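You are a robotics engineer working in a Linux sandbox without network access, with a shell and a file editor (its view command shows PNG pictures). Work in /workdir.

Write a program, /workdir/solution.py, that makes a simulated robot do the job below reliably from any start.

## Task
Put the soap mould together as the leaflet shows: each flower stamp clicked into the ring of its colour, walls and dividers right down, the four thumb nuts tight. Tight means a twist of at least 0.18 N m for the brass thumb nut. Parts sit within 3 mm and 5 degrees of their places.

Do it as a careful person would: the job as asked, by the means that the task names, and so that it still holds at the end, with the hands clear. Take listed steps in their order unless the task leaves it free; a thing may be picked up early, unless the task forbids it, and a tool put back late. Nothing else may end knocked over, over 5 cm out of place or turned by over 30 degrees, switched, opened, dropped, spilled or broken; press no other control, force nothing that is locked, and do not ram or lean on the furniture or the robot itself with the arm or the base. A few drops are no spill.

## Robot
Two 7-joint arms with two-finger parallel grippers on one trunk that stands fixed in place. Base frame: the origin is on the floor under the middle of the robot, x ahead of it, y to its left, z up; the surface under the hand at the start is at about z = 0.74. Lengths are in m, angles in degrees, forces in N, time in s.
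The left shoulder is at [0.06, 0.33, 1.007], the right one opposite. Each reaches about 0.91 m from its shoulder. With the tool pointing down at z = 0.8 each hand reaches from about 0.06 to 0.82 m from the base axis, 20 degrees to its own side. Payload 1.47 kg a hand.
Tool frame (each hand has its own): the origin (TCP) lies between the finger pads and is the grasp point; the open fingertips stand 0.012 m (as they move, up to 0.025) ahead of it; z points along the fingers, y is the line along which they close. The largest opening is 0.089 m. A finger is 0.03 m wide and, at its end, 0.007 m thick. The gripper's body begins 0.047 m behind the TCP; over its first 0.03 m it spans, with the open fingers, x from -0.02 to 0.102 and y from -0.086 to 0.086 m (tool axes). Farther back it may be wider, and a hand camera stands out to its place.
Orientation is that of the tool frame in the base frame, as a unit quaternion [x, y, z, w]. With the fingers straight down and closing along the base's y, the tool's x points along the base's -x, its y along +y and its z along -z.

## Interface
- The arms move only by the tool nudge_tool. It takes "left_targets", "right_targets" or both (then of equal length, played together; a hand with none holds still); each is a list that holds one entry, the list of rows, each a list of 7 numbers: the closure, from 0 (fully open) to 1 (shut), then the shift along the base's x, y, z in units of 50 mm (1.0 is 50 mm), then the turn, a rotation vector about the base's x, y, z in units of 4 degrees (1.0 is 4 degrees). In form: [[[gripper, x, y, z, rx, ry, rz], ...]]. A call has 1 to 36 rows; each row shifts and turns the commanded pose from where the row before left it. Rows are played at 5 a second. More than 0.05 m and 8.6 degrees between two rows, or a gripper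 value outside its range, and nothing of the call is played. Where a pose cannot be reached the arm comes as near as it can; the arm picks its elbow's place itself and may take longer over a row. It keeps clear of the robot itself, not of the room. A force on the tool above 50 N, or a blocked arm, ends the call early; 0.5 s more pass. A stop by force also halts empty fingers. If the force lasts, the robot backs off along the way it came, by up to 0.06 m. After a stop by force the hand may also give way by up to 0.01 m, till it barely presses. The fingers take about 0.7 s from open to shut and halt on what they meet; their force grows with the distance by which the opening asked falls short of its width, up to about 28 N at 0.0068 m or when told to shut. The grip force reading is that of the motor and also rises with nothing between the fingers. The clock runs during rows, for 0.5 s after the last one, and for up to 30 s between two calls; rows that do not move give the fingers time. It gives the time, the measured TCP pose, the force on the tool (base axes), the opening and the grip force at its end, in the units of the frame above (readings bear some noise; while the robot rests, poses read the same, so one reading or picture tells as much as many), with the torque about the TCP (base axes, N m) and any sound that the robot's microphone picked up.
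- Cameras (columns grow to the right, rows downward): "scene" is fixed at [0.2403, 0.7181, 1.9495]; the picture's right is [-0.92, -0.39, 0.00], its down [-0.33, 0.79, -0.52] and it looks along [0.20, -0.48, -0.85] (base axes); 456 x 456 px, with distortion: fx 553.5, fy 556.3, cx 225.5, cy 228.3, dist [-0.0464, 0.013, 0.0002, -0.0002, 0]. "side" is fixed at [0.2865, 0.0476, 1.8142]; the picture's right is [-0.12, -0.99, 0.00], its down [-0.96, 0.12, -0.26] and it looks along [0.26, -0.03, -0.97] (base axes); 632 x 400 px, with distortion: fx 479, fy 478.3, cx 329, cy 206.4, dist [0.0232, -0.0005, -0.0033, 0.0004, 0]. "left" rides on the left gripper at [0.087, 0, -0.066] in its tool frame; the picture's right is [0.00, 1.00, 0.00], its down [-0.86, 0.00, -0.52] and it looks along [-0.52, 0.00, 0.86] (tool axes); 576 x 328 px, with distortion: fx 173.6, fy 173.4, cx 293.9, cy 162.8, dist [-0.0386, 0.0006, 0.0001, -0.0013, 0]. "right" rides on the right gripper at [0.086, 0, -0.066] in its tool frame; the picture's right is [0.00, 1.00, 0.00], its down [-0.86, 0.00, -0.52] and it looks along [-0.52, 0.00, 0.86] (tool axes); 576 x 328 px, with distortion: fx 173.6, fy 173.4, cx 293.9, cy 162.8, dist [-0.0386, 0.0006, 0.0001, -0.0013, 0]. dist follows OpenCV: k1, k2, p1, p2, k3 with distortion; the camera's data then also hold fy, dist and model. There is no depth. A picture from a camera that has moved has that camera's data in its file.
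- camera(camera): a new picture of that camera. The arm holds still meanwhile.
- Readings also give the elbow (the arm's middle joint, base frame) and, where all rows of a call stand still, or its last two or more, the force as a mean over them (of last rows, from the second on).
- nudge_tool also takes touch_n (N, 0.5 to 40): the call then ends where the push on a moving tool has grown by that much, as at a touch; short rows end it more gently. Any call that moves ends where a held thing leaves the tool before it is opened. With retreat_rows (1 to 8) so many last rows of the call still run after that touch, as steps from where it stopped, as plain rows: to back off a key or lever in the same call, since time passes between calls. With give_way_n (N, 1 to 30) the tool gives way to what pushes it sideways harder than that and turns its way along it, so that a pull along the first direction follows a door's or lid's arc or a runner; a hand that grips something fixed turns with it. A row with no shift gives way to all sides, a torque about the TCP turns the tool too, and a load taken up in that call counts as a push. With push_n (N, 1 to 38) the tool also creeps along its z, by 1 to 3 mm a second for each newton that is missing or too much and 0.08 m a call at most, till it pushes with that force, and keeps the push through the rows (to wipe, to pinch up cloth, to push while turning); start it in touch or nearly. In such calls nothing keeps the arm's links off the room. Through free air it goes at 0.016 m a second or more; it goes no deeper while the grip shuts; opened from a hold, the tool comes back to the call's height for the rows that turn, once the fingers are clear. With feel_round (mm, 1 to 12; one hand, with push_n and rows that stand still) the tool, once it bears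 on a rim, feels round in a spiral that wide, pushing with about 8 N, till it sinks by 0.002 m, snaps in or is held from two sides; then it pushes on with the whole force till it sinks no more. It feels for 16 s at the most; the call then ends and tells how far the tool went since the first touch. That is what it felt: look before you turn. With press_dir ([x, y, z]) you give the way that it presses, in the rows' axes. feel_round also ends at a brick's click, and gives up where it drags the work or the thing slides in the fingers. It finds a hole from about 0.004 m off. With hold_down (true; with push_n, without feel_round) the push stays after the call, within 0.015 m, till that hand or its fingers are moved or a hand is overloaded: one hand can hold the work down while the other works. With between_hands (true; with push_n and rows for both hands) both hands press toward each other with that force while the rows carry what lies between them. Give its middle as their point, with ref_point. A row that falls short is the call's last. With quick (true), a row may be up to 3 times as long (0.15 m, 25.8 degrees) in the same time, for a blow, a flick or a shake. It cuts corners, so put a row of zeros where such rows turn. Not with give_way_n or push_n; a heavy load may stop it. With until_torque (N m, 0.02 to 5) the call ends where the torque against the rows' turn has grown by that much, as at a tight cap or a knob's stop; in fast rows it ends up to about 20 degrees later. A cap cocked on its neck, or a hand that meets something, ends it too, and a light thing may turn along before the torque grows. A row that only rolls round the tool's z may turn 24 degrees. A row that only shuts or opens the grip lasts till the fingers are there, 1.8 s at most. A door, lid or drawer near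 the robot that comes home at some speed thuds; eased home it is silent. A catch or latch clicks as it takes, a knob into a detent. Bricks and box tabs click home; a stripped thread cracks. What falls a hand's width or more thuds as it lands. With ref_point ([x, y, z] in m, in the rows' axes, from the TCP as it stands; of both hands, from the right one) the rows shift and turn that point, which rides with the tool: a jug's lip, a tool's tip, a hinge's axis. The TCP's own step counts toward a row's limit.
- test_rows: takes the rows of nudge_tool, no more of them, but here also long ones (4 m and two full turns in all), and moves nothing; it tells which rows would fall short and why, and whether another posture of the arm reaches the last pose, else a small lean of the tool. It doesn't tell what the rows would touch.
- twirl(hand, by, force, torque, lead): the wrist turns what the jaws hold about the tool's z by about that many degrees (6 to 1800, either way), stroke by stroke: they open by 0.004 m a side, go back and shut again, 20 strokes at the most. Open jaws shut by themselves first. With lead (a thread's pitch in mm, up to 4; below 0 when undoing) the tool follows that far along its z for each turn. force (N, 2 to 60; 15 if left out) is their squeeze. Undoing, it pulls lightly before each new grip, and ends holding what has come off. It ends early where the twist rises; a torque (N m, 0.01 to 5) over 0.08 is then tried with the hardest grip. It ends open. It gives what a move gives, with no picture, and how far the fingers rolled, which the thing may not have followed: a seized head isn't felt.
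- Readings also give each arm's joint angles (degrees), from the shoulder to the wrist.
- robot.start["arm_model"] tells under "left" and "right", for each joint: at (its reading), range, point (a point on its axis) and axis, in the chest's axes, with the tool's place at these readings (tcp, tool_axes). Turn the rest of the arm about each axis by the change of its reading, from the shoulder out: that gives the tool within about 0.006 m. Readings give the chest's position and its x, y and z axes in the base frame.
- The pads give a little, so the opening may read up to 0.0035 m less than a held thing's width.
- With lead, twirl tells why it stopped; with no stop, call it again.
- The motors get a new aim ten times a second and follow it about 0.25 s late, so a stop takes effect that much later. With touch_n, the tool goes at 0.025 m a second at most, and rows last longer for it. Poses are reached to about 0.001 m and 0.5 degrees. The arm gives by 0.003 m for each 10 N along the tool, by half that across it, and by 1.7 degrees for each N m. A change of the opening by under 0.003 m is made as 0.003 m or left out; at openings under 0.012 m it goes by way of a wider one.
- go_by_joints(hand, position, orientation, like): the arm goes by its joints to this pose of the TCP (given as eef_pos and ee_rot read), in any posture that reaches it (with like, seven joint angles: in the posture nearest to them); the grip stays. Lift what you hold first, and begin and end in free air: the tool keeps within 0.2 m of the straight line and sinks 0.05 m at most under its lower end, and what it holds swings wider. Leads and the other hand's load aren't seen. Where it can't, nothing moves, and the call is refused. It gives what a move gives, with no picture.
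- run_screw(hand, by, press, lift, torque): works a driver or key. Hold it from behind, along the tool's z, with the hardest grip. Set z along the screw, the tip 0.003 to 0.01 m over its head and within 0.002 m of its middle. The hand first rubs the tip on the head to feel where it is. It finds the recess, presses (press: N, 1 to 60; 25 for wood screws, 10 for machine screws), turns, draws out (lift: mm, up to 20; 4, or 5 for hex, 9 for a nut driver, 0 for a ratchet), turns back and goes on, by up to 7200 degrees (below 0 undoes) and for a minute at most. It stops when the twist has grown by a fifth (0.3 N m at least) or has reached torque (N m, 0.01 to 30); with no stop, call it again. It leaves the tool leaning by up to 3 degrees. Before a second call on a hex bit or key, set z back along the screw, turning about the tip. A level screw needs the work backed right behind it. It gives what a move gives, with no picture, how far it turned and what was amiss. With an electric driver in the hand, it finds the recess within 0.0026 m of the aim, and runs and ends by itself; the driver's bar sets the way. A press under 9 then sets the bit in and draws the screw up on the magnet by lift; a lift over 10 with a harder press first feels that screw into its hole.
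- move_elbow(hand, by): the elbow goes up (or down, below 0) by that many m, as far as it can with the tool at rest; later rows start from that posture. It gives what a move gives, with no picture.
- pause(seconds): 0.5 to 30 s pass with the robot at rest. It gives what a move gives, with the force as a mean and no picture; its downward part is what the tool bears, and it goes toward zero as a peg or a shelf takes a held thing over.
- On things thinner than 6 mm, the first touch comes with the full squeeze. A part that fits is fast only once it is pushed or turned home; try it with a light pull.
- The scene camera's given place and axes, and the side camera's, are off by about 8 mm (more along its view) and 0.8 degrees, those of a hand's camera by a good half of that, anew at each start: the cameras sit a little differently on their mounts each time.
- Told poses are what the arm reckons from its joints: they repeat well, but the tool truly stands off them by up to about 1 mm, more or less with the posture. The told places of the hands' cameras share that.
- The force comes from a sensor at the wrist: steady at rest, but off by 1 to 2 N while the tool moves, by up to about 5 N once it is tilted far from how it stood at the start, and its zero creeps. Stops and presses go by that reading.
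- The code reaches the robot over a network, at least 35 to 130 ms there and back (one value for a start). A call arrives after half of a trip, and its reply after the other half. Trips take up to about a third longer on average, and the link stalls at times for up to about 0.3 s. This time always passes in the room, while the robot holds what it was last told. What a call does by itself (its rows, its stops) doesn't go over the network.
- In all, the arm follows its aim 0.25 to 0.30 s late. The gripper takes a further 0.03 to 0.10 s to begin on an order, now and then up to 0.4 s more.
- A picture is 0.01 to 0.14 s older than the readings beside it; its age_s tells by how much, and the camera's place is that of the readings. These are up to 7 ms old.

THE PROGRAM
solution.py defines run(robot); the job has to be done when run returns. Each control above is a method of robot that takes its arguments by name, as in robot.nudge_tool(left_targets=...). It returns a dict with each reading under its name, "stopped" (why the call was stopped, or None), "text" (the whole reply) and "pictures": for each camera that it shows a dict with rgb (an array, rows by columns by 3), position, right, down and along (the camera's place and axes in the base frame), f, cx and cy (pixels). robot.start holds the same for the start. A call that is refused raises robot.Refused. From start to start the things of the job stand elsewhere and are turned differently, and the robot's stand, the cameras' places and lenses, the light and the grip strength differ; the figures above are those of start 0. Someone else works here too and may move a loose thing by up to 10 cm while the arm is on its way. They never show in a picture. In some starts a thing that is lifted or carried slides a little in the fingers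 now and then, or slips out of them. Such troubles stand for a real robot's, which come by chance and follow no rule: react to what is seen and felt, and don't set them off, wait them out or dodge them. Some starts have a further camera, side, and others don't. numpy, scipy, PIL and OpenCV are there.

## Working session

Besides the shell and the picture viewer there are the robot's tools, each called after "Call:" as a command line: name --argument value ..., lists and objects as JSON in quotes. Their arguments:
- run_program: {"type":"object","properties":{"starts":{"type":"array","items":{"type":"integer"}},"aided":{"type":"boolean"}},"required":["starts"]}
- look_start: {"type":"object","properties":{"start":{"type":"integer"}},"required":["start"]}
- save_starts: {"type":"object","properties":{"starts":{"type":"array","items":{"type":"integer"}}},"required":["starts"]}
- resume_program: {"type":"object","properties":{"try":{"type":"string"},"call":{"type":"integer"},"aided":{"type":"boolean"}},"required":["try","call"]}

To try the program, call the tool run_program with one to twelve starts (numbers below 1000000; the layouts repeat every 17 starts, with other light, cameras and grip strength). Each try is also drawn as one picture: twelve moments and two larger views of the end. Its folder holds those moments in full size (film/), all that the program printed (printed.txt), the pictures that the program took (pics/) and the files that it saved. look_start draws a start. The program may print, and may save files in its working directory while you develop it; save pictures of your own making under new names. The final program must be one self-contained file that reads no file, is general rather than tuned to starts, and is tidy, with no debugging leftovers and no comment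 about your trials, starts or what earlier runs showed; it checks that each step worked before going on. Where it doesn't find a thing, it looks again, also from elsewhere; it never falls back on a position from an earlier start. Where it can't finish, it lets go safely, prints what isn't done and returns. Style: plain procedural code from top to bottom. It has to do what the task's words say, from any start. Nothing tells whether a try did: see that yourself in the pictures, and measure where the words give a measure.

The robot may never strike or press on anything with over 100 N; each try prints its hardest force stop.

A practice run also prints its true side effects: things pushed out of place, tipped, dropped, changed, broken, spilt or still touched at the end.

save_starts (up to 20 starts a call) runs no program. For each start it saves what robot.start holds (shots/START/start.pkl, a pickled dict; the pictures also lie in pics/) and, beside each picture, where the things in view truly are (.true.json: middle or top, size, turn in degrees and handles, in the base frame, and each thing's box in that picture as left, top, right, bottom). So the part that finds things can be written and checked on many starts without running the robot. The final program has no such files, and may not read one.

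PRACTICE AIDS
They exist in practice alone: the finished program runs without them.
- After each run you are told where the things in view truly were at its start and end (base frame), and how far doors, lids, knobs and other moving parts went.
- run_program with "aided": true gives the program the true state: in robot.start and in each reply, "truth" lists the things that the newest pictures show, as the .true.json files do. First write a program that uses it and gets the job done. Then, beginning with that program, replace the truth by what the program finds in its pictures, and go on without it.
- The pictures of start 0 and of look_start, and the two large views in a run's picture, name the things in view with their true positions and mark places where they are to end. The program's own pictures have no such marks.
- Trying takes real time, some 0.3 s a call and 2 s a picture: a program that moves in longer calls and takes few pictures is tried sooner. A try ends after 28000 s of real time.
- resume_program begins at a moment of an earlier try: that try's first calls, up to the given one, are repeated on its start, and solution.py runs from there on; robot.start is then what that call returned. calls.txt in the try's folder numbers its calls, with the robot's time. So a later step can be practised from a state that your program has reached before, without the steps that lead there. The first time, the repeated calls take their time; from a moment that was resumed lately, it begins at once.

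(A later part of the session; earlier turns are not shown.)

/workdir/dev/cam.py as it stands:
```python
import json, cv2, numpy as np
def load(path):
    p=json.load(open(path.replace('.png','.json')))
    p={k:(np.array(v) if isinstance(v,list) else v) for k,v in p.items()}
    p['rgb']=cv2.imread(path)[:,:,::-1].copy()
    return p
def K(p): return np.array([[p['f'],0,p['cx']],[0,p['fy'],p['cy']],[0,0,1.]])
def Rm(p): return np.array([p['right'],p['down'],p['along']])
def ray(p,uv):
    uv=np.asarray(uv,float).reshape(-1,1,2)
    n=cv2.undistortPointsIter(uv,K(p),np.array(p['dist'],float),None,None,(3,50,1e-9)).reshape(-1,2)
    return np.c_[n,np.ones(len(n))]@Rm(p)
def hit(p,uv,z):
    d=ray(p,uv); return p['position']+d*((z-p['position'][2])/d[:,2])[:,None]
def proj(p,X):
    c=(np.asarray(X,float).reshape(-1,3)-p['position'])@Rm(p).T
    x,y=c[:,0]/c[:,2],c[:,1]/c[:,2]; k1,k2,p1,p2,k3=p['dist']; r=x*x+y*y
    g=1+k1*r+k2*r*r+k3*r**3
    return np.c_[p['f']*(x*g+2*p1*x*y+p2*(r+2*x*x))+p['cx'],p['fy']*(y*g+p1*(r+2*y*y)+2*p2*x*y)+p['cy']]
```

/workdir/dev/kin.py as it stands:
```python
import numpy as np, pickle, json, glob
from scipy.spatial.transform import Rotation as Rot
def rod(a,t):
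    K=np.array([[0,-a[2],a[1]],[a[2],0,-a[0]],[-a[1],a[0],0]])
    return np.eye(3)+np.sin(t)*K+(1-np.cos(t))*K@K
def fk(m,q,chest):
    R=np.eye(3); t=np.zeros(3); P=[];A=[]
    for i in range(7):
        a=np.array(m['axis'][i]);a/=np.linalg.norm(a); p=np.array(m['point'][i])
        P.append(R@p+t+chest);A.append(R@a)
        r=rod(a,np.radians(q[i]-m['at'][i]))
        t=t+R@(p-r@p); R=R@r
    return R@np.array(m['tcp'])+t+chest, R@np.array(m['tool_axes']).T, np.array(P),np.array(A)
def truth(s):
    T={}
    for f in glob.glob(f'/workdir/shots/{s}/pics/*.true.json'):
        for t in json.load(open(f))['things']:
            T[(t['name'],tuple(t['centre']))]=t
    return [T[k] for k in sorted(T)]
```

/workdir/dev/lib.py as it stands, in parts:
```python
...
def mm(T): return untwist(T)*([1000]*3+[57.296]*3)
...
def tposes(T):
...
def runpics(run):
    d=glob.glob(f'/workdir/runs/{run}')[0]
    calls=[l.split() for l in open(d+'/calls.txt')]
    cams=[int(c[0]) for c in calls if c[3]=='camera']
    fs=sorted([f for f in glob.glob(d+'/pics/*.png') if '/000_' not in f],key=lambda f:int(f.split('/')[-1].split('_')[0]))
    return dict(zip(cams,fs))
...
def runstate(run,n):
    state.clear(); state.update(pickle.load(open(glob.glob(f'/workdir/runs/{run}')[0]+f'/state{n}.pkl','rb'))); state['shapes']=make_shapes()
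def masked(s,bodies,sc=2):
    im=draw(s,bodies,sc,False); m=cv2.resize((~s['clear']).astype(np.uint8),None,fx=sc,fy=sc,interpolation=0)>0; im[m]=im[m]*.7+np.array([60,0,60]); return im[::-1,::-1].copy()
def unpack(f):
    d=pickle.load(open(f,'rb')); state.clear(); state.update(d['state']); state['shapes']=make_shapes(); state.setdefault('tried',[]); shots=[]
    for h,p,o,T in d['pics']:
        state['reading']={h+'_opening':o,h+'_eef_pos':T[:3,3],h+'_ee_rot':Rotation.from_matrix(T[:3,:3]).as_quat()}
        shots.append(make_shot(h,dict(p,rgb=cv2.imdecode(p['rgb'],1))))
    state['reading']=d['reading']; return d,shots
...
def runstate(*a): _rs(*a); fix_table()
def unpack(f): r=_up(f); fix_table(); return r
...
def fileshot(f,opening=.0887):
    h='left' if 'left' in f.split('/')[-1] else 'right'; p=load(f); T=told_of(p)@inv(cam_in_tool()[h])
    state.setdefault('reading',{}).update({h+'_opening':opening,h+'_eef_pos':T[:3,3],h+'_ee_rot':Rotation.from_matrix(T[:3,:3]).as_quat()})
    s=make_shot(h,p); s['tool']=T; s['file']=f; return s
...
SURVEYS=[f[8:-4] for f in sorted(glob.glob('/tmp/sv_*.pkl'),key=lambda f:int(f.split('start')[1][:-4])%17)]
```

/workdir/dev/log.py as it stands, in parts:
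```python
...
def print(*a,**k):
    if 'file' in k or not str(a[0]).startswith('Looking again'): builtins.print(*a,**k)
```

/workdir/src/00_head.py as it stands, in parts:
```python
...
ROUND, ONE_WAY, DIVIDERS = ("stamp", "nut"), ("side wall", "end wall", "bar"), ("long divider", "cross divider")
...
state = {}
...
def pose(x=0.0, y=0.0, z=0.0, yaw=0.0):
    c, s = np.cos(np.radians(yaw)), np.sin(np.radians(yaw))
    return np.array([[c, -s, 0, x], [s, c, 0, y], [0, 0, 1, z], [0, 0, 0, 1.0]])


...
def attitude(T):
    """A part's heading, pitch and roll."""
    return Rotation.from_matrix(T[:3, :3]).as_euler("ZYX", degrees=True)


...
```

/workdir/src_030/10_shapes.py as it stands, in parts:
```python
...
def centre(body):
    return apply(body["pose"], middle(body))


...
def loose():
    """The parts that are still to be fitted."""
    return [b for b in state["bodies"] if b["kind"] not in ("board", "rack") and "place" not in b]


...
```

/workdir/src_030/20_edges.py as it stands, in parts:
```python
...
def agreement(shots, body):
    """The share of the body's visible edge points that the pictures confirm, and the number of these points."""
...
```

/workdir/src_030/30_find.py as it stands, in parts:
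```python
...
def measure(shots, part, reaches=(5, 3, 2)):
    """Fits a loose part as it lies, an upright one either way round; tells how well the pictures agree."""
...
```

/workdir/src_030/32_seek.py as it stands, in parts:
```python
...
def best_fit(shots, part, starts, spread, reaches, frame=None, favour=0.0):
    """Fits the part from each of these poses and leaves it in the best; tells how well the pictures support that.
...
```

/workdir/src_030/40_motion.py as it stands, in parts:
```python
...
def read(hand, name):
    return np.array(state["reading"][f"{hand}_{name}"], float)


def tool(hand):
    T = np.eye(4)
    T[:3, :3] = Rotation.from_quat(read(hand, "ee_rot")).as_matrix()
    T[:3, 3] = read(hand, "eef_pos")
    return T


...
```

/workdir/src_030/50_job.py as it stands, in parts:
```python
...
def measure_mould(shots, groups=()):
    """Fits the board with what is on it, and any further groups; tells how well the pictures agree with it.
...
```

View /workdir/dev/v.png

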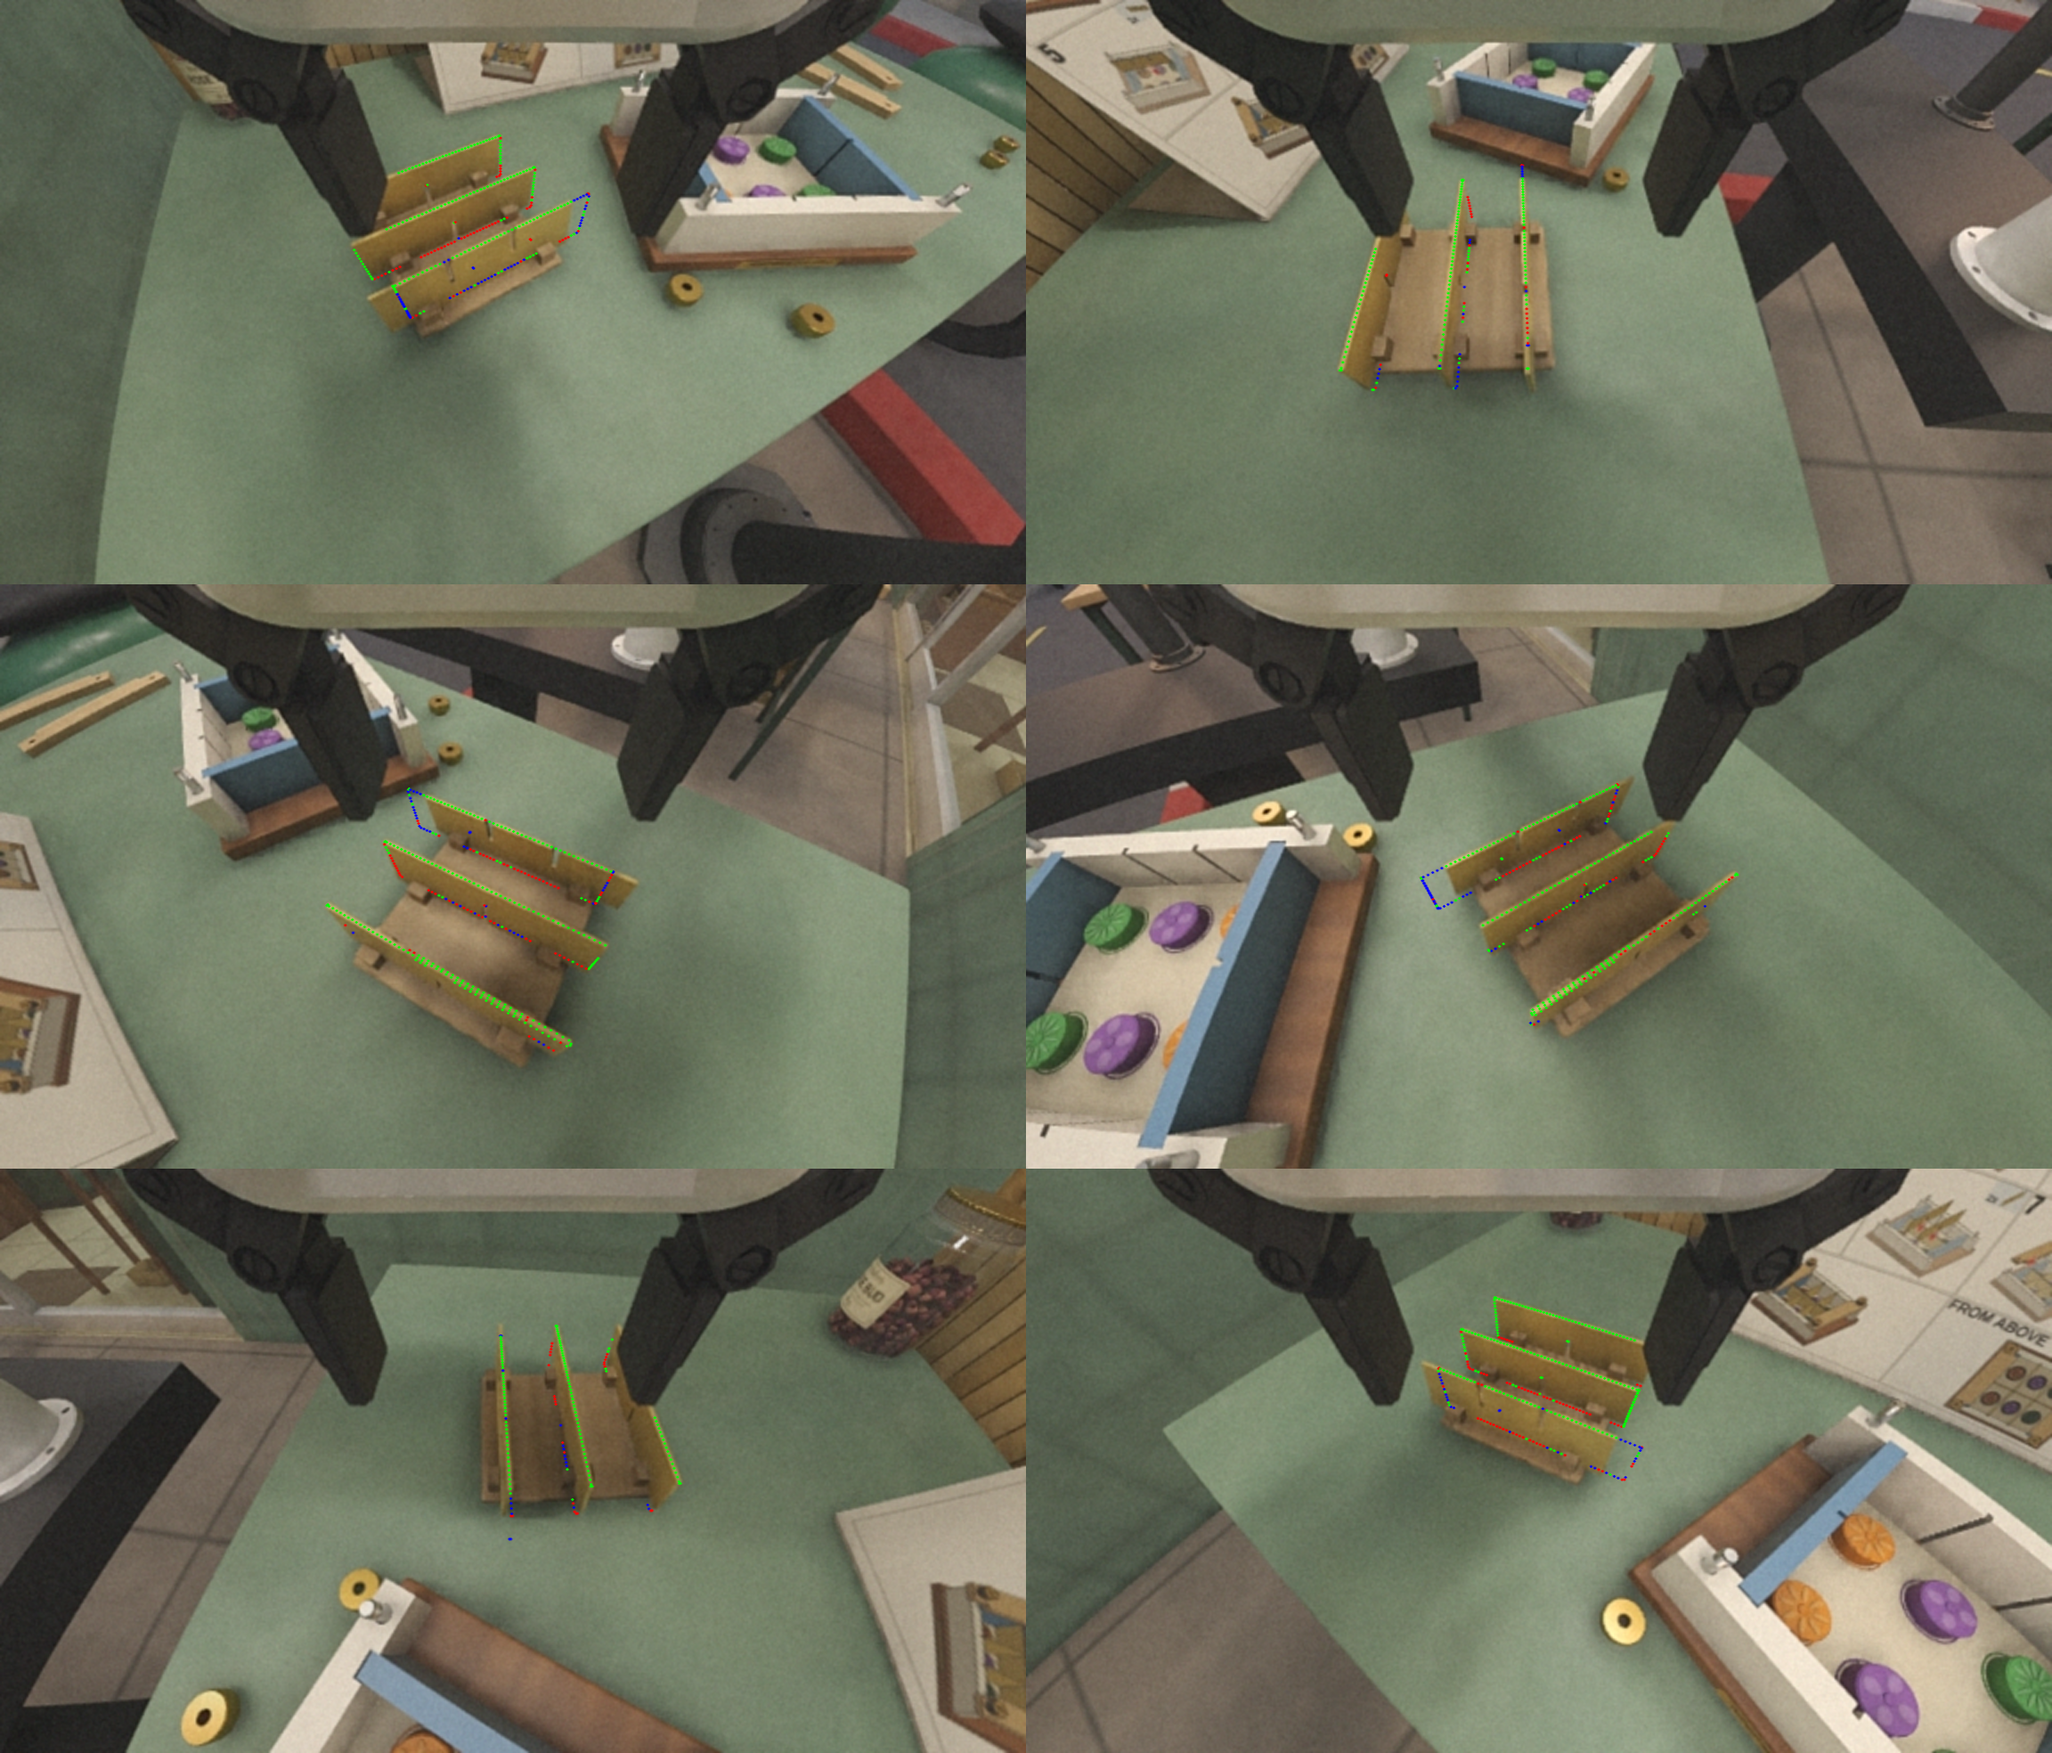

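```bash
cd /workdir/dev; grep -n -A12 "FIT long div" ../runs/029_start197/log.txt | cut -c1-200 | head -30; cat > t_div3.py <<'E'
from lib import *
import re
def measure2(shots, part, reaches, lean, favour):
    T=part['pose']
    starts=[T@pose(x) for x in (0,-.007,.007,-.014,.014)]
    best_fit(shots,part,starts,(5,5,.3,lean,.01,3),reaches,pose(*T[:3,3],attitude(T)[0]),favour)
    return agreement(shots,part)[0]
for run in [r for r in SURVEYS if r[:3]!='031'][int(sys.argv[1])::2]:
    s=int(run.split('start')[1]); P=runpics(run); TP=[p for k,n,p in tposes(truth(s%17)) if k in DIVIDERS]
    for l in open(f'../runs/{run}/log.txt'):
        m=re.match(r'#(\d+) t\d+ == FIT (\w+ divider) yel @\[ *(-?\d+) +(-?\d+) +(\d+)\] .* o(\d+)$',l)
        if not m or int(m[5])<765 or '<=' in l: continue
        n=int(m[1]); out=[]
        for variant in ((None,0),(.01,.02),(3,.02)):
            runstate(run,n); state['reading']={}
            b=min(loose(),key=lambda b:norm(centre(b)[:2]*1000-(int(m[3]),int(m[4]))))
            t=min(TP,key=lambda t:norm((t-b['pose'])[:2,3])); e0=(inv(b['pose'])@t)[0,3]*1000
            sh=[fileshot(P[k],int(m[6])/1000) for k in sorted(P) if k>n][:2] if 0 else [fileshot(P[k],int(m[6])/1000) for k in [k for k in sorted(P) if k>n][:2]]
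            o=''
            for k in (1,2):
                a=measure(sh[:k],b,(6,3,2,2)) if variant[0] is None else measure2(sh[:k],b,(6,3,2,2),*variant)
                o+=' %5.1f r%4.1f %.2f'%((inv(b['pose'])@t)[0,3]*1000,attitude(b['pose'])[2],a)
            out.append(o+' %.2f'%agreement(sh[1:],b)[0])
        print('%2d %4d %s %5.1f |'%(s%17,s,m[2][0],e0),' |'.join(out),flush=True)
E
export OMP_NUM_THREADS=1; python3 t_div3.py 0 > /tmp/a0 & python3 t_div3.py 1 > /tmp/a1; wait; sort -n /tmp/a0 /tmp/a1 > /tmp/a; wc -l /tmp/a; awk 'NR%3==0 || $4>4 || $4<-4' /tmp/a
```

```text
101:#434 t681 == FIT long divider yel @[541 378 770] [97  0  0] -> (536.7 98.2 760.8 y67.7) left c0.0 g(0.0 0.0 50.0 y-0.0) tilt0 o27
102-#438 t692    measure long divider [ 3.4  0.1  0.  -0. ] 0.78/77
103-#440 t695    measure long divider [ 4.8 -0.1  0.3  0.1] 0.80/125
104-#447 t709    mould [ 0.2  0.8 -0.2  0. ] 0.78
105-#447 t709    load [-1.   1.4  2.2 -0.2  0.1 -0.4] 0.81/170
106-#447 t709    mould [-0. -0. -0. -0.] 0.78 | long divider [-0.   0.1  0.1  0.  -0.   0. ] 0.81/170
107-#473 t733    bear 10 floor807.7 end (532.9 96.4 836.0 y66.8) side1.9 n22 843.5:6 842.2:6 840.2:7 840.1:8 839.1:9 837.9:8 837.2:10 836.1:10 836.0:1
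108-#480 t739    bear 20 floor807.7 end (533.3 97.5 831.1 y66.9) side2.0 n7 835.3:5 834.5:10 831.9:11 831.1:15 831.1:19 831.1:21 831.1:-0
109-#483 t741    mould [-0.6  0.  -0.1 -0. ] 0.77
110-#483 t741 TROUBLE the long divider has slipped in the fingers ['fit_part', 'insert', 'line_up', 'measure_load', 'fit_load']
111-#483 t741    load [-1.8  0.9  3.4 -0.3 -7.2 -0.1] 0.45/157
112-#485 t748 == PUT BACK left
113-#494 t760    bear 4 floor790.0 end (541.6 385.8 810.6 y96.9) side2.3 n7 814.7:0 812.5:0 810.9:-0 810.4:2 810.4:4 810.4:6 810.6:-1
--
119:#523 t828 == FIT long divider yel @[540 392 771] [-83   0  -7] -> (536.3 97.9 760.8 y-112.4) left c2.8 g(0.0 0.0 50.0 y-0.0) tilt0 o27
120-#528 t846    measure long divider [ 1.   0.8 -0.  -0. ] 0.80/59
121-#530 t849    measure long divider [-0.1  0.1  0.  -0. ] 0.81/123
122-#536 t862    mould [ 1.1 -0.3  0.1  0. ] 0.79
123-#536 t862    load [ 2.2  0.7 -0.3  0.4 -0.5 -0. ] 0.77/168
124-#536 t862    mould [-0. -0. -0. -0.] 0.78 | long divider [ 1.2 -0.3  0.4 -0.1 -0.2 -0.2] 0.78/169
125-#558 t883    bear 10 floor805.2 end (536.9 97.6 810.5 y-112.2) side1.7 n18 821.8:0 817.9:-0 813.7:0 810.8:2 810.6:8 810.6:8 810.5:10 810.5:12 810.5:1
126-#562 t886    mould [ 0.2 -0.1  0.   0. ] 0.79 | long divider [ 0.3  1.7 -0.1  0.1 -0.4  0.1] 0.92/287
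127-#562 t886 == FIT cross divider yel @[596 399 770] [97  0  0] -> (526.7 73.5 760.9 y157.7) left c0.0 g(-27.0 0.0 50.0 y-0.0) tilt0 o27
128-#566 t899    measure cross divider [0.2 1.2 0.1 0.2] 0.89/93
129-#568 t902    measure cross divider [-0.  -0.3  0.3 -0.4] 0.86/167
130-#574 t915    mould [-1.3  0.   0.2 -0. ] 0.79
131-#574 t915    load [-1.3  0.5  0.6 -0.   2.8 -0. ] 0.74/168
152 /tmp/a
 0  136 l   0.4 |    1.8 r 0.0 0.90   1.7 r 0.0 0.82 0.85 |   1.8 r 0.0 0.90   1.7 r 0.0 0.82 0.85 |   1.8 r-1.0 0.92   1.7 r 0.0 0.85 0.86
 0  170 c   1.2 |    0.2 r-0.0 0.96   0.2 r 0.0 0.93 0.89 |   0.2 r-0.0 0.96   0.2 r 0.0 0.93 0.89 |   0.2 r 0.7 0.97   0.1 r 0.6 0.88 0.80
 0  187 c  -0.4 |    0.1 r-0.0 1.00  -0.1 r 0.0 0.97 0.98 |   0.1 r-0.0 1.00  -0.1 r 0.0 0.97 0.98 |   0.1 r 0.8 0.98  -0.0 r 0.3 0.98 0.99
 0  204 c   5.2 |    0.6 r 0.0 0.99   0.4 r 0.0 0.96 0.94 |   0.6 r 0.0 0.99   0.4 r 0.0 0.96 0.94 |   0.6 r 0.1 0.99   0.4 r 0.4 0.96 0.96
 1  137 c   0.7 |    0.4 r 0.0 1.00   0.2 r 0.0 0.98 0.96 |   0.4 r 0.0 1.00   0.2 r 0.0 0.98 0.96 |   0.4 r-0.1 1.00   0.2 r 0.2 0.98 0.96
 1  137 l  -0.1 |   -0.7 r 7.6 0.85  -0.1 r 7.6 0.87 0.90 |  -0.7 r 7.6 0.85  -0.1 r 7.6 0.87 0.90 |  -1.0 r 7.8 0.88  -0.1 r 7.7 0.88 0.91
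 1  171 l  -3.7 |   -3.3 r-0.0 0.96  -3.8 r-0.0 0.95 0.93 |  -3.3 r-0.0 0.96  -3.8 r-0.0 0.95 0.93 |  -3.3 r-0.3 0.96  -3.9 r-0.4 0.94 0.93
 1  205 c  -0.1 |    0.7 r 0.0 0.99   0.7 r 0.0 0.96 0.93 |   0.7 r 0.0 0.99   0.7 r 0.0 0.96 0.93 |   0.7 r-0.4 0.99   0.7 r-0.1 0.96 0.93
 2  172 c  -0.3 |    0.1 r-0.0 0.97   0.1 r-0.0 0.97 0.98 |   0.1 r-0.0 0.97   0.1 r-0.0 0.97 0.98 |   0.2 r-0.4 0.97   0.1 r 0.1 0.97 0.98
 2  206 c  -0.7 |    0.1 r-0.0 0.97  -0.1 r-0.0 0.96 0.96 |   0.1 r-0.0 0.97  -0.1 r-0.0 0.96 0.96 |   0.1 r-0.2 0.98  -0.1 r-0.2 0.97 0.97
 3  173 c  -1.6 |   -0.5 r 0.0 0.96  -0.5 r 0.0 0.93 0.89 |  -0.5 r 0.0 0.96  -0.5 r 0.0 0.93 0.89 |  -0.5 r 0.4 0.93  -0.5 r-0.2 0.92 0.89
 3  190 c  -0.5 |   -0.4 r 0.0 0.99  -0.5 r 0.0 0.97 0.96 |  -0.4 r 0.0 0.99  -0.5 r 0.0 0.97 0.96 |  10.8 r-2.8 0.85  10.8 r-2.7 0.83 0.82
 3  207 c  -0.7 |   -0.7 r 0.0 0.95  -0.7 r 0.0 0.97 0.97 |  -0.7 r 0.0 0.95  -0.7 r 0.0 0.97 0.97 |  -0.7 r-0.2 0.96  -0.7 r 0.0 0.97 0.97
 4  174 c   0.9 |    0.8 r-0.0 0.98   0.8 r-0.0 0.98 0.96 |   0.8 r-0.0 0.98   0.8 r-0.0 0.98 0.96 |   0.8 r-0.6 1.00   0.8 r-0.2 0.98 0.96
 4  174 l   4.5 |    4.4 r-0.0 0.91   4.5 r-0.0 0.89 0.88 |   4.4 r-0.0 0.91   4.5 r-0.0 0.89 0.88 |   4.4 r-0.8 0.93   4.5 r-0.7 0.91 0.87
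 4  208 c   1.0 |    0.1 r-0.0 0.84  -0.0 r-0.0 0.89 0.97 |   0.1 r-0.0 0.84  -0.0 r-0.0 0.89 0.97 |   0.1 r-0.0 0.84  -0.0 r-0.1 0.90 0.97
 5  141 c  -1.1 |   -0.7 r 0.0 1.00  -0.6 r 0.0 0.96 0.93 |  -0.7 r 0.0 1.00  -0.6 r 0.0 0.96 0.93 |  -0.7 r 0.6 1.00  -0.6 r 0.4 0.97 0.93
 5  175 c  -0.2 |   -0.2 r 0.0 1.00  -0.4 r 0.0 0.96 0.92 |  -0.2 r 0.0 1.00  -0.4 r 0.0 0.96 0.92 |  -0.2 r-0.2 1.00  -0.4 r-0.2 0.96 0.92
 5  192 c   0.2 |    0.1 r 0.0 0.91   0.5 r 0.0 0.90 0.89 |   6.8 r 0.0 0.90   0.5 r 0.0 0.90 0.89 |  -9.1 r-2.5 0.88   0.5 r-2.6 0.83 0.74
 5  209 c  -0.0 |    0.6 r 4.2 0.67  -0.0 r 4.2 0.66 0.64 |   0.6 r 4.2 0.67  -0.0 r 4.2 0.66 0.64 |  12.9 r 4.6 0.73  12.7 r 4.3 0.69 0.68
 5  209 l   0.6 |    1.8 r 0.0 0.94   1.8 r 0.0 0.91 0.89 |   1.8 r 0.0 0.94   1.8 r 0.0 0.91 0.89 |   1.8 r-0.6 0.95   1.8 r-0.7 0.93 0.89
 6  176 c  -0.1 |   -0.5 r 0.0 0.85  -0.3 r-0.0 0.89 0.92 |  -0.5 r 0.0 0.85  -0.3 r-0.0 0.89 0.92 |   8.5 r 1.5 0.79  -0.2 r-0.3 0.89 0.94
 6  193 c   3.5 |    1.5 r-0.0 0.90  -1.6 r 0.0 0.96 0.95 |  -1.5 r-0.0 0.99  -1.5 r 0.0 0.96 0.95 |   0.6 r 0.3 0.94  -1.5 r 0.2 0.97 0.95
 6  210 c  -0.1 |   -0.1 r-0.0 0.98   0.3 r-0.0 0.98 0.95 |  -0.1 r-0.0 0.98   0.3 r-0.0 0.98 0.95 |  -0.1 r-0.5 0.99   0.2 r-0.6 0.98 0.94
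 7  143 c   0.6 |    0.7 r-0.0 0.99   0.7 r-0.0 0.99 0.98 |   0.7 r-0.0 0.99   0.7 r-0.0 0.99 0.98 |   0.7 r-0.2 1.00   0.7 r-0.3 0.99 0.98
 7  177 c   8.7 |    8.4 r-0.0 0.94   8.4 r-0.0 0.96 0.99 |   8.4 r-0.0 0.94   8.4 r-0.0 0.96 0.99 |   8.4 r-0.1 0.94   8.4 r 0.1 0.97 0.97
 7  177 c   8.9 |    9.3 r-0.0 0.93   9.1 r-0.0 0.77 0.67 |   0.1 r-0.0 0.95   0.5 r-0.0 0.87 0.81 |   0.1 r 0.0 0.95   0.5 r-0.5 0.94 0.96
 7  177 l  -0.1 |    0.1 r-0.0 0.95   0.2 r-0.0 0.92 0.88 |   0.1 r-0.0 0.95   0.2 r-0.0 0.92 0.88 |   0.1 r-0.1 0.96   0.2 r-0.0 0.92 0.88
 7  194 c   8.4 |   10.6 r-0.0 0.90  10.5 r-0.0 0.80 0.75 |   0.5 r-0.0 0.99   0.5 r-0.0 0.92 0.92 |   0.5 r-0.6 0.99   0.5 r-0.8 0.95 0.91
 7  194 c  11.7 |   11.5 r-0.0 0.98  11.3 r-0.0 0.96 0.94 |  11.5 r-0.0 0.98  11.3 r-0.0 0.96 0.94 |  11.5 r-0.1 0.98  11.3 r-0.1 0.96 0.94
 7  211 c  -0.5 |    0.0 r-0.0 0.98   0.0 r-0.0 0.99 0.99 |   0.0 r-0.0 0.98   0.0 r-0.0 0.99 0.99 |   0.0 r-0.2 0.98   0.0 r-0.2 0.99 1.00
 8  178 c  -0.3 |   -0.1 r-0.0 0.99  -0.1 r-0.0 0.99 0.99 |  -0.1 r-0.0 0.99  -0.1 r-0.0 0.99 0.99 |  -0.2 r-0.3 0.99  -0.1 r-0.1 0.99 0.99
 9  145 c   0.2 |   -0.8 r 0.0 0.87  -0.7 r 0.0 0.87 0.92 |  -0.8 r 0.0 0.87  -0.7 r 0.0 0.87 0.92 | -13.0 r 1.3 0.84  -0.7 r-0.3 0.87 0.92
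 9  179 c  -0.4 |   -0.5 r 0.0 1.00  -0.6 r 0.0 0.98 0.94 |  -0.5 r 0.0 1.00  -0.6 r 0.0 0.98 0.94 |  -0.5 r 0.0 1.00  -0.6 r-0.1 0.98 0.94
 9  196 c  -0.4 |   -0.4 r-0.0 0.99  -0.3 r 0.0 0.95 0.92 |  -0.4 r-0.0 0.99  -0.3 r 0.0 0.95 0.92 |  -0.4 r-0.4 0.99  -0.3 r 0.2 0.95 0.94
10  180 c   0.6 |    0.2 r-0.0 0.94   0.5 r-0.0 0.89 0.84 |   0.2 r-0.0 0.94   0.5 r-0.0 0.89 0.84 |   0.2 r-0.5 0.94   0.5 r-0.5 0.91 0.86
10  197 c   0.1 |   -0.2 r-0.0 0.89  -0.1 r-0.0 0.86 0.90 |  -0.2 r-0.0 0.89  -0.1 r-0.0 0.86 0.90 | -11.8 r-2.9 0.86 -11.6 r-2.8 0.79 0.75
10  197 l  14.4 |   11.0 r-0.0 0.78   6.2 r-0.0 0.80 0.77 |   0.2 r-0.0 0.86   0.2 r-0.0 0.78 0.73 |   0.3 r-0.3 0.86  -5.3 r-3.0 0.77 0.71
11  181 l   2.4 |    1.9 r-0.0 0.92   1.9 r-0.0 0.89 0.88 |   1.9 r-0.0 0.92   1.9 r-0.0 0.89 0.88 |   1.9 r 0.4 0.93   1.9 r 0.6 0.90 0.89
12  182 l   1.9 |    1.3 r 0.0 0.92   1.5 r 0.0 0.96 0.99 |   1.3 r 0.0 0.92   1.5 r 0.0 0.96 0.99 |   1.2 r-0.7 0.93   1.5 r-0.7 0.95 0.99
12  216 l   1.6 |    1.6 r 0.0 0.94   1.8 r 0.0 0.94 0.93 |   1.6 r 0.0 0.94   1.8 r 0.0 0.94 0.93 |   1.6 r-0.4 0.95   1.7 r-0.5 0.95 0.95
13  149 c  -2.0 |   -1.8 r 0.0 1.00  -1.9 r 0.0 0.99 0.97 |  -1.8 r 0.0 1.00  -1.9 r 0.0 0.99 0.97 |  -1.8 r 0.1 1.00  -1.9 r 0.3 0.98 0.97
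13  149 c 231.8 |  235.1 r-0.0 0.94 234.0 r-0.0 0.95 0.94 | 235.1 r-0.0 0.94 234.0 r-0.0 0.95 0.94 | 229.1 r 1.0 0.93 233.9 r 0.8 0.95 0.93
13  149 c 231.9 |  231.5 r-19.7 0.97 232.2 r-19.7 0.94 0.92 | 231.5 r-19.7 0.97 232.2 r-19.7 0.94 0.92 | 229.8 r-18.9 0.98 230.1 r-18.9 0.95 0.90
13  149 l   2.4 |    1.5 r 0.0 0.89   1.7 r 0.0 0.88 0.86 |   1.5 r 0.0 0.89   1.7 r 0.0 0.88 0.86 |   1.5 r-0.2 0.89   1.7 r-0.9 0.90 0.86
13  183 c   0.8 |    2.1 r 0.0 0.58   2.1 r 0.0 0.50 0.52 | -15.9 r 0.0 0.77 -30.4 r 0.0 0.68 0.54 | -16.2 r 0.5 0.75 -30.6 r-1.3 0.68 0.61
13  217 c   0.7 |    1.2 r 0.0 0.97   1.0 r 0.0 0.93 0.87 |   1.2 r 0.0 0.97   1.0 r 0.0 0.93 0.87 |   1.2 r 0.2 0.97   0.9 r 0.1 0.93 0.87
14  150 c   0.0 |   -0.6 r 0.0 1.00  -0.7 r 0.0 0.98 0.96 |  -0.6 r 0.0 1.00  -0.7 r 0.0 0.98 0.96 |  -0.6 r 0.3 1.00  -0.7 r-0.3 0.98 0.96
14  150 l   0.6 |   -0.0 r-0.0 0.96  -0.1 r-0.0 0.92 0.90 |  -0.0 r-0.0 0.96  -0.1 r-0.0 0.92 0.90 |  -0.0 r-0.2 0.96  -0.1 r-1.9 0.93 0.93
14  184 c  -0.3 |   -0.0 r-0.0 1.00   0.1 r-0.0 0.99 0.99 |  -0.0 r-0.0 1.00   0.1 r-0.0 0.99 0.99 |  -0.0 r-0.3 1.00   0.1 r-0.3 0.99 0.99
14  218 c  -1.1 |   -0.6 r 0.0 0.99  -0.5 r 0.0 0.96 0.92 |  -0.6 r 0.0 0.99  -0.5 r 0.0 0.96 0.92 |  -0.6 r 0.1 0.99  -0.5 r-0.6 0.91 0.86
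15  185 c   8.4 |   10.1 r-0.0 0.88  10.1 r-0.0 0.80 0.75 |  -1.1 r-0.0 1.00  -0.9 r-0.0 0.95 0.91 |  -1.1 r 0.0 1.00  -0.9 r 0.1 0.95 0.91
15  185 c  -0.4 |   -0.2 r-0.0 1.00  -0.1 r-0.0 0.99 0.97 |  -0.2 r-0.0 1.00  -0.1 r-0.0 0.99 0.97 |  -0.2 r 0.2 1.00  -0.1 r 0.3 0.99 0.97
15  185 c  10.0 |   10.0 r-0.0 1.00  10.1 r-0.0 1.00 0.99 |  10.0 r-0.0 1.00  10.1 r-0.0 1.00 0.99 |  10.0 r 0.0 1.00  10.1 r-0.3 1.00 0.99
16  186 c   0.5 |    0.8 r 0.0 0.85   0.7 r 0.0 0.89 0.92 |   0.8 r 0.0 0.85   0.7 r 0.0 0.89 0.92 |   0.8 r 0.4 0.85   0.6 r 0.2 0.89 0.91
16  220 c   1.5 |    0.7 r-0.0 1.00   0.6 r-0.0 0.95 0.92 |   0.7 r-0.0 1.00   0.6 r-0.0 0.95 0.92 |   0.7 r-0.2 1.00   0.6 r-0.2 0.94 0.92
```

```bash
cd /workdir/dev; ls ../runs/029_start197/*.pkl | tr '\n' ' ' | sed 's#../runs/029_start197/##g'; cat > t_div4.py <<'E'
from lib import *
run='029_start197'; P=runpics(run); d,_=unpack(f'../runs/{run}/load483.pkl'); part=state['load']['left']; o=read('left','opening')
ks=[k for k in sorted(P) if 441<k<=447]; print(ks)
sh=[fileshot(P[k],.0887 if 'right' in P[k] else o) for k in ks]
print(measure_mould(sh)); ims=[]
for x in (0,-.003,.003,-.006,.006,-.012,.012):
    m=best_fit(sh,part,[tool('left')@pose(x)@part['way']['held']],(2,.5,2,.2,1.5,.5),(6,3,2,2),tool('left'))
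    print(x,mm(inv(tool('left'))@part['pose']@inv(part['way']['held'])),m,agreement(sh,part))
    if x==0: ims=[masked(s,[part],3) for s in sh]
cv2.imwrite('v.png',np.vstack(ims))
E
OMP_NUM_THREADS=1 python3 t_div4.py
```

```text
load282.pkl load326.pkl load370.pkl load483.pkl load574.pkl load580.pkl round523.pkl round794.pkl round845.pkl round860.pkl round921.pkl round959.pkl state1009.pkl state1035.pkl state130.pkl state163.pkl state197.pkl state232.pkl state270.pkl state312.pkl state357.pkl state395.pkl state434.pkl state45.pkl state523.pkl state562.pkl state605.pkl state638.pkl state64.pkl state669.pkl state693.pkl state731.pkl state758.pkl state794.pkl state860.pkl state884.pkl state921.pkl state959.pkl state98.pkl state986.pkl trouble483.pkl trouble766.pkl trouble818.pkl [446, 447]
0.7784615384615384
0 [-1.17  1.14  2.18 -0.11  0.08 -0.45] 0.6227272727272727 (np.float64(0.8058823529411765), 170)
-0.003 [-1.2   1.13  2.18 -0.11  0.1  -0.45] 0.6181818181818182 (np.float64(0.8), 170)
0.003 [ 1.77  1.51  1.79 -0.03 -0.27 -0.77] 0.5429864253393665 (np.float64(0.7017543859649122), 171)
-0.006 [-6.04  0.61  2.78 -0.12  0.58  0.05] 0.639269406392694 (np.float64(0.8284023668639053), 169)
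0.006 [ 4.06  1.51  1.76 -0.04 -0.23 -0.75] 0.5616438356164384 (np.float64(0.727810650887574), 169)
-0.012 [-10.77  -0.07   3.44  -0.3    1.03   0.52] 0.5694444444444444 (np.float64(0.7409638554216867), 166)
0.012 [11.43  0.48  2.73 -0.2   0.77  0.24] 0.484304932735426 (np.float64(0.6242774566473989), 173)
```

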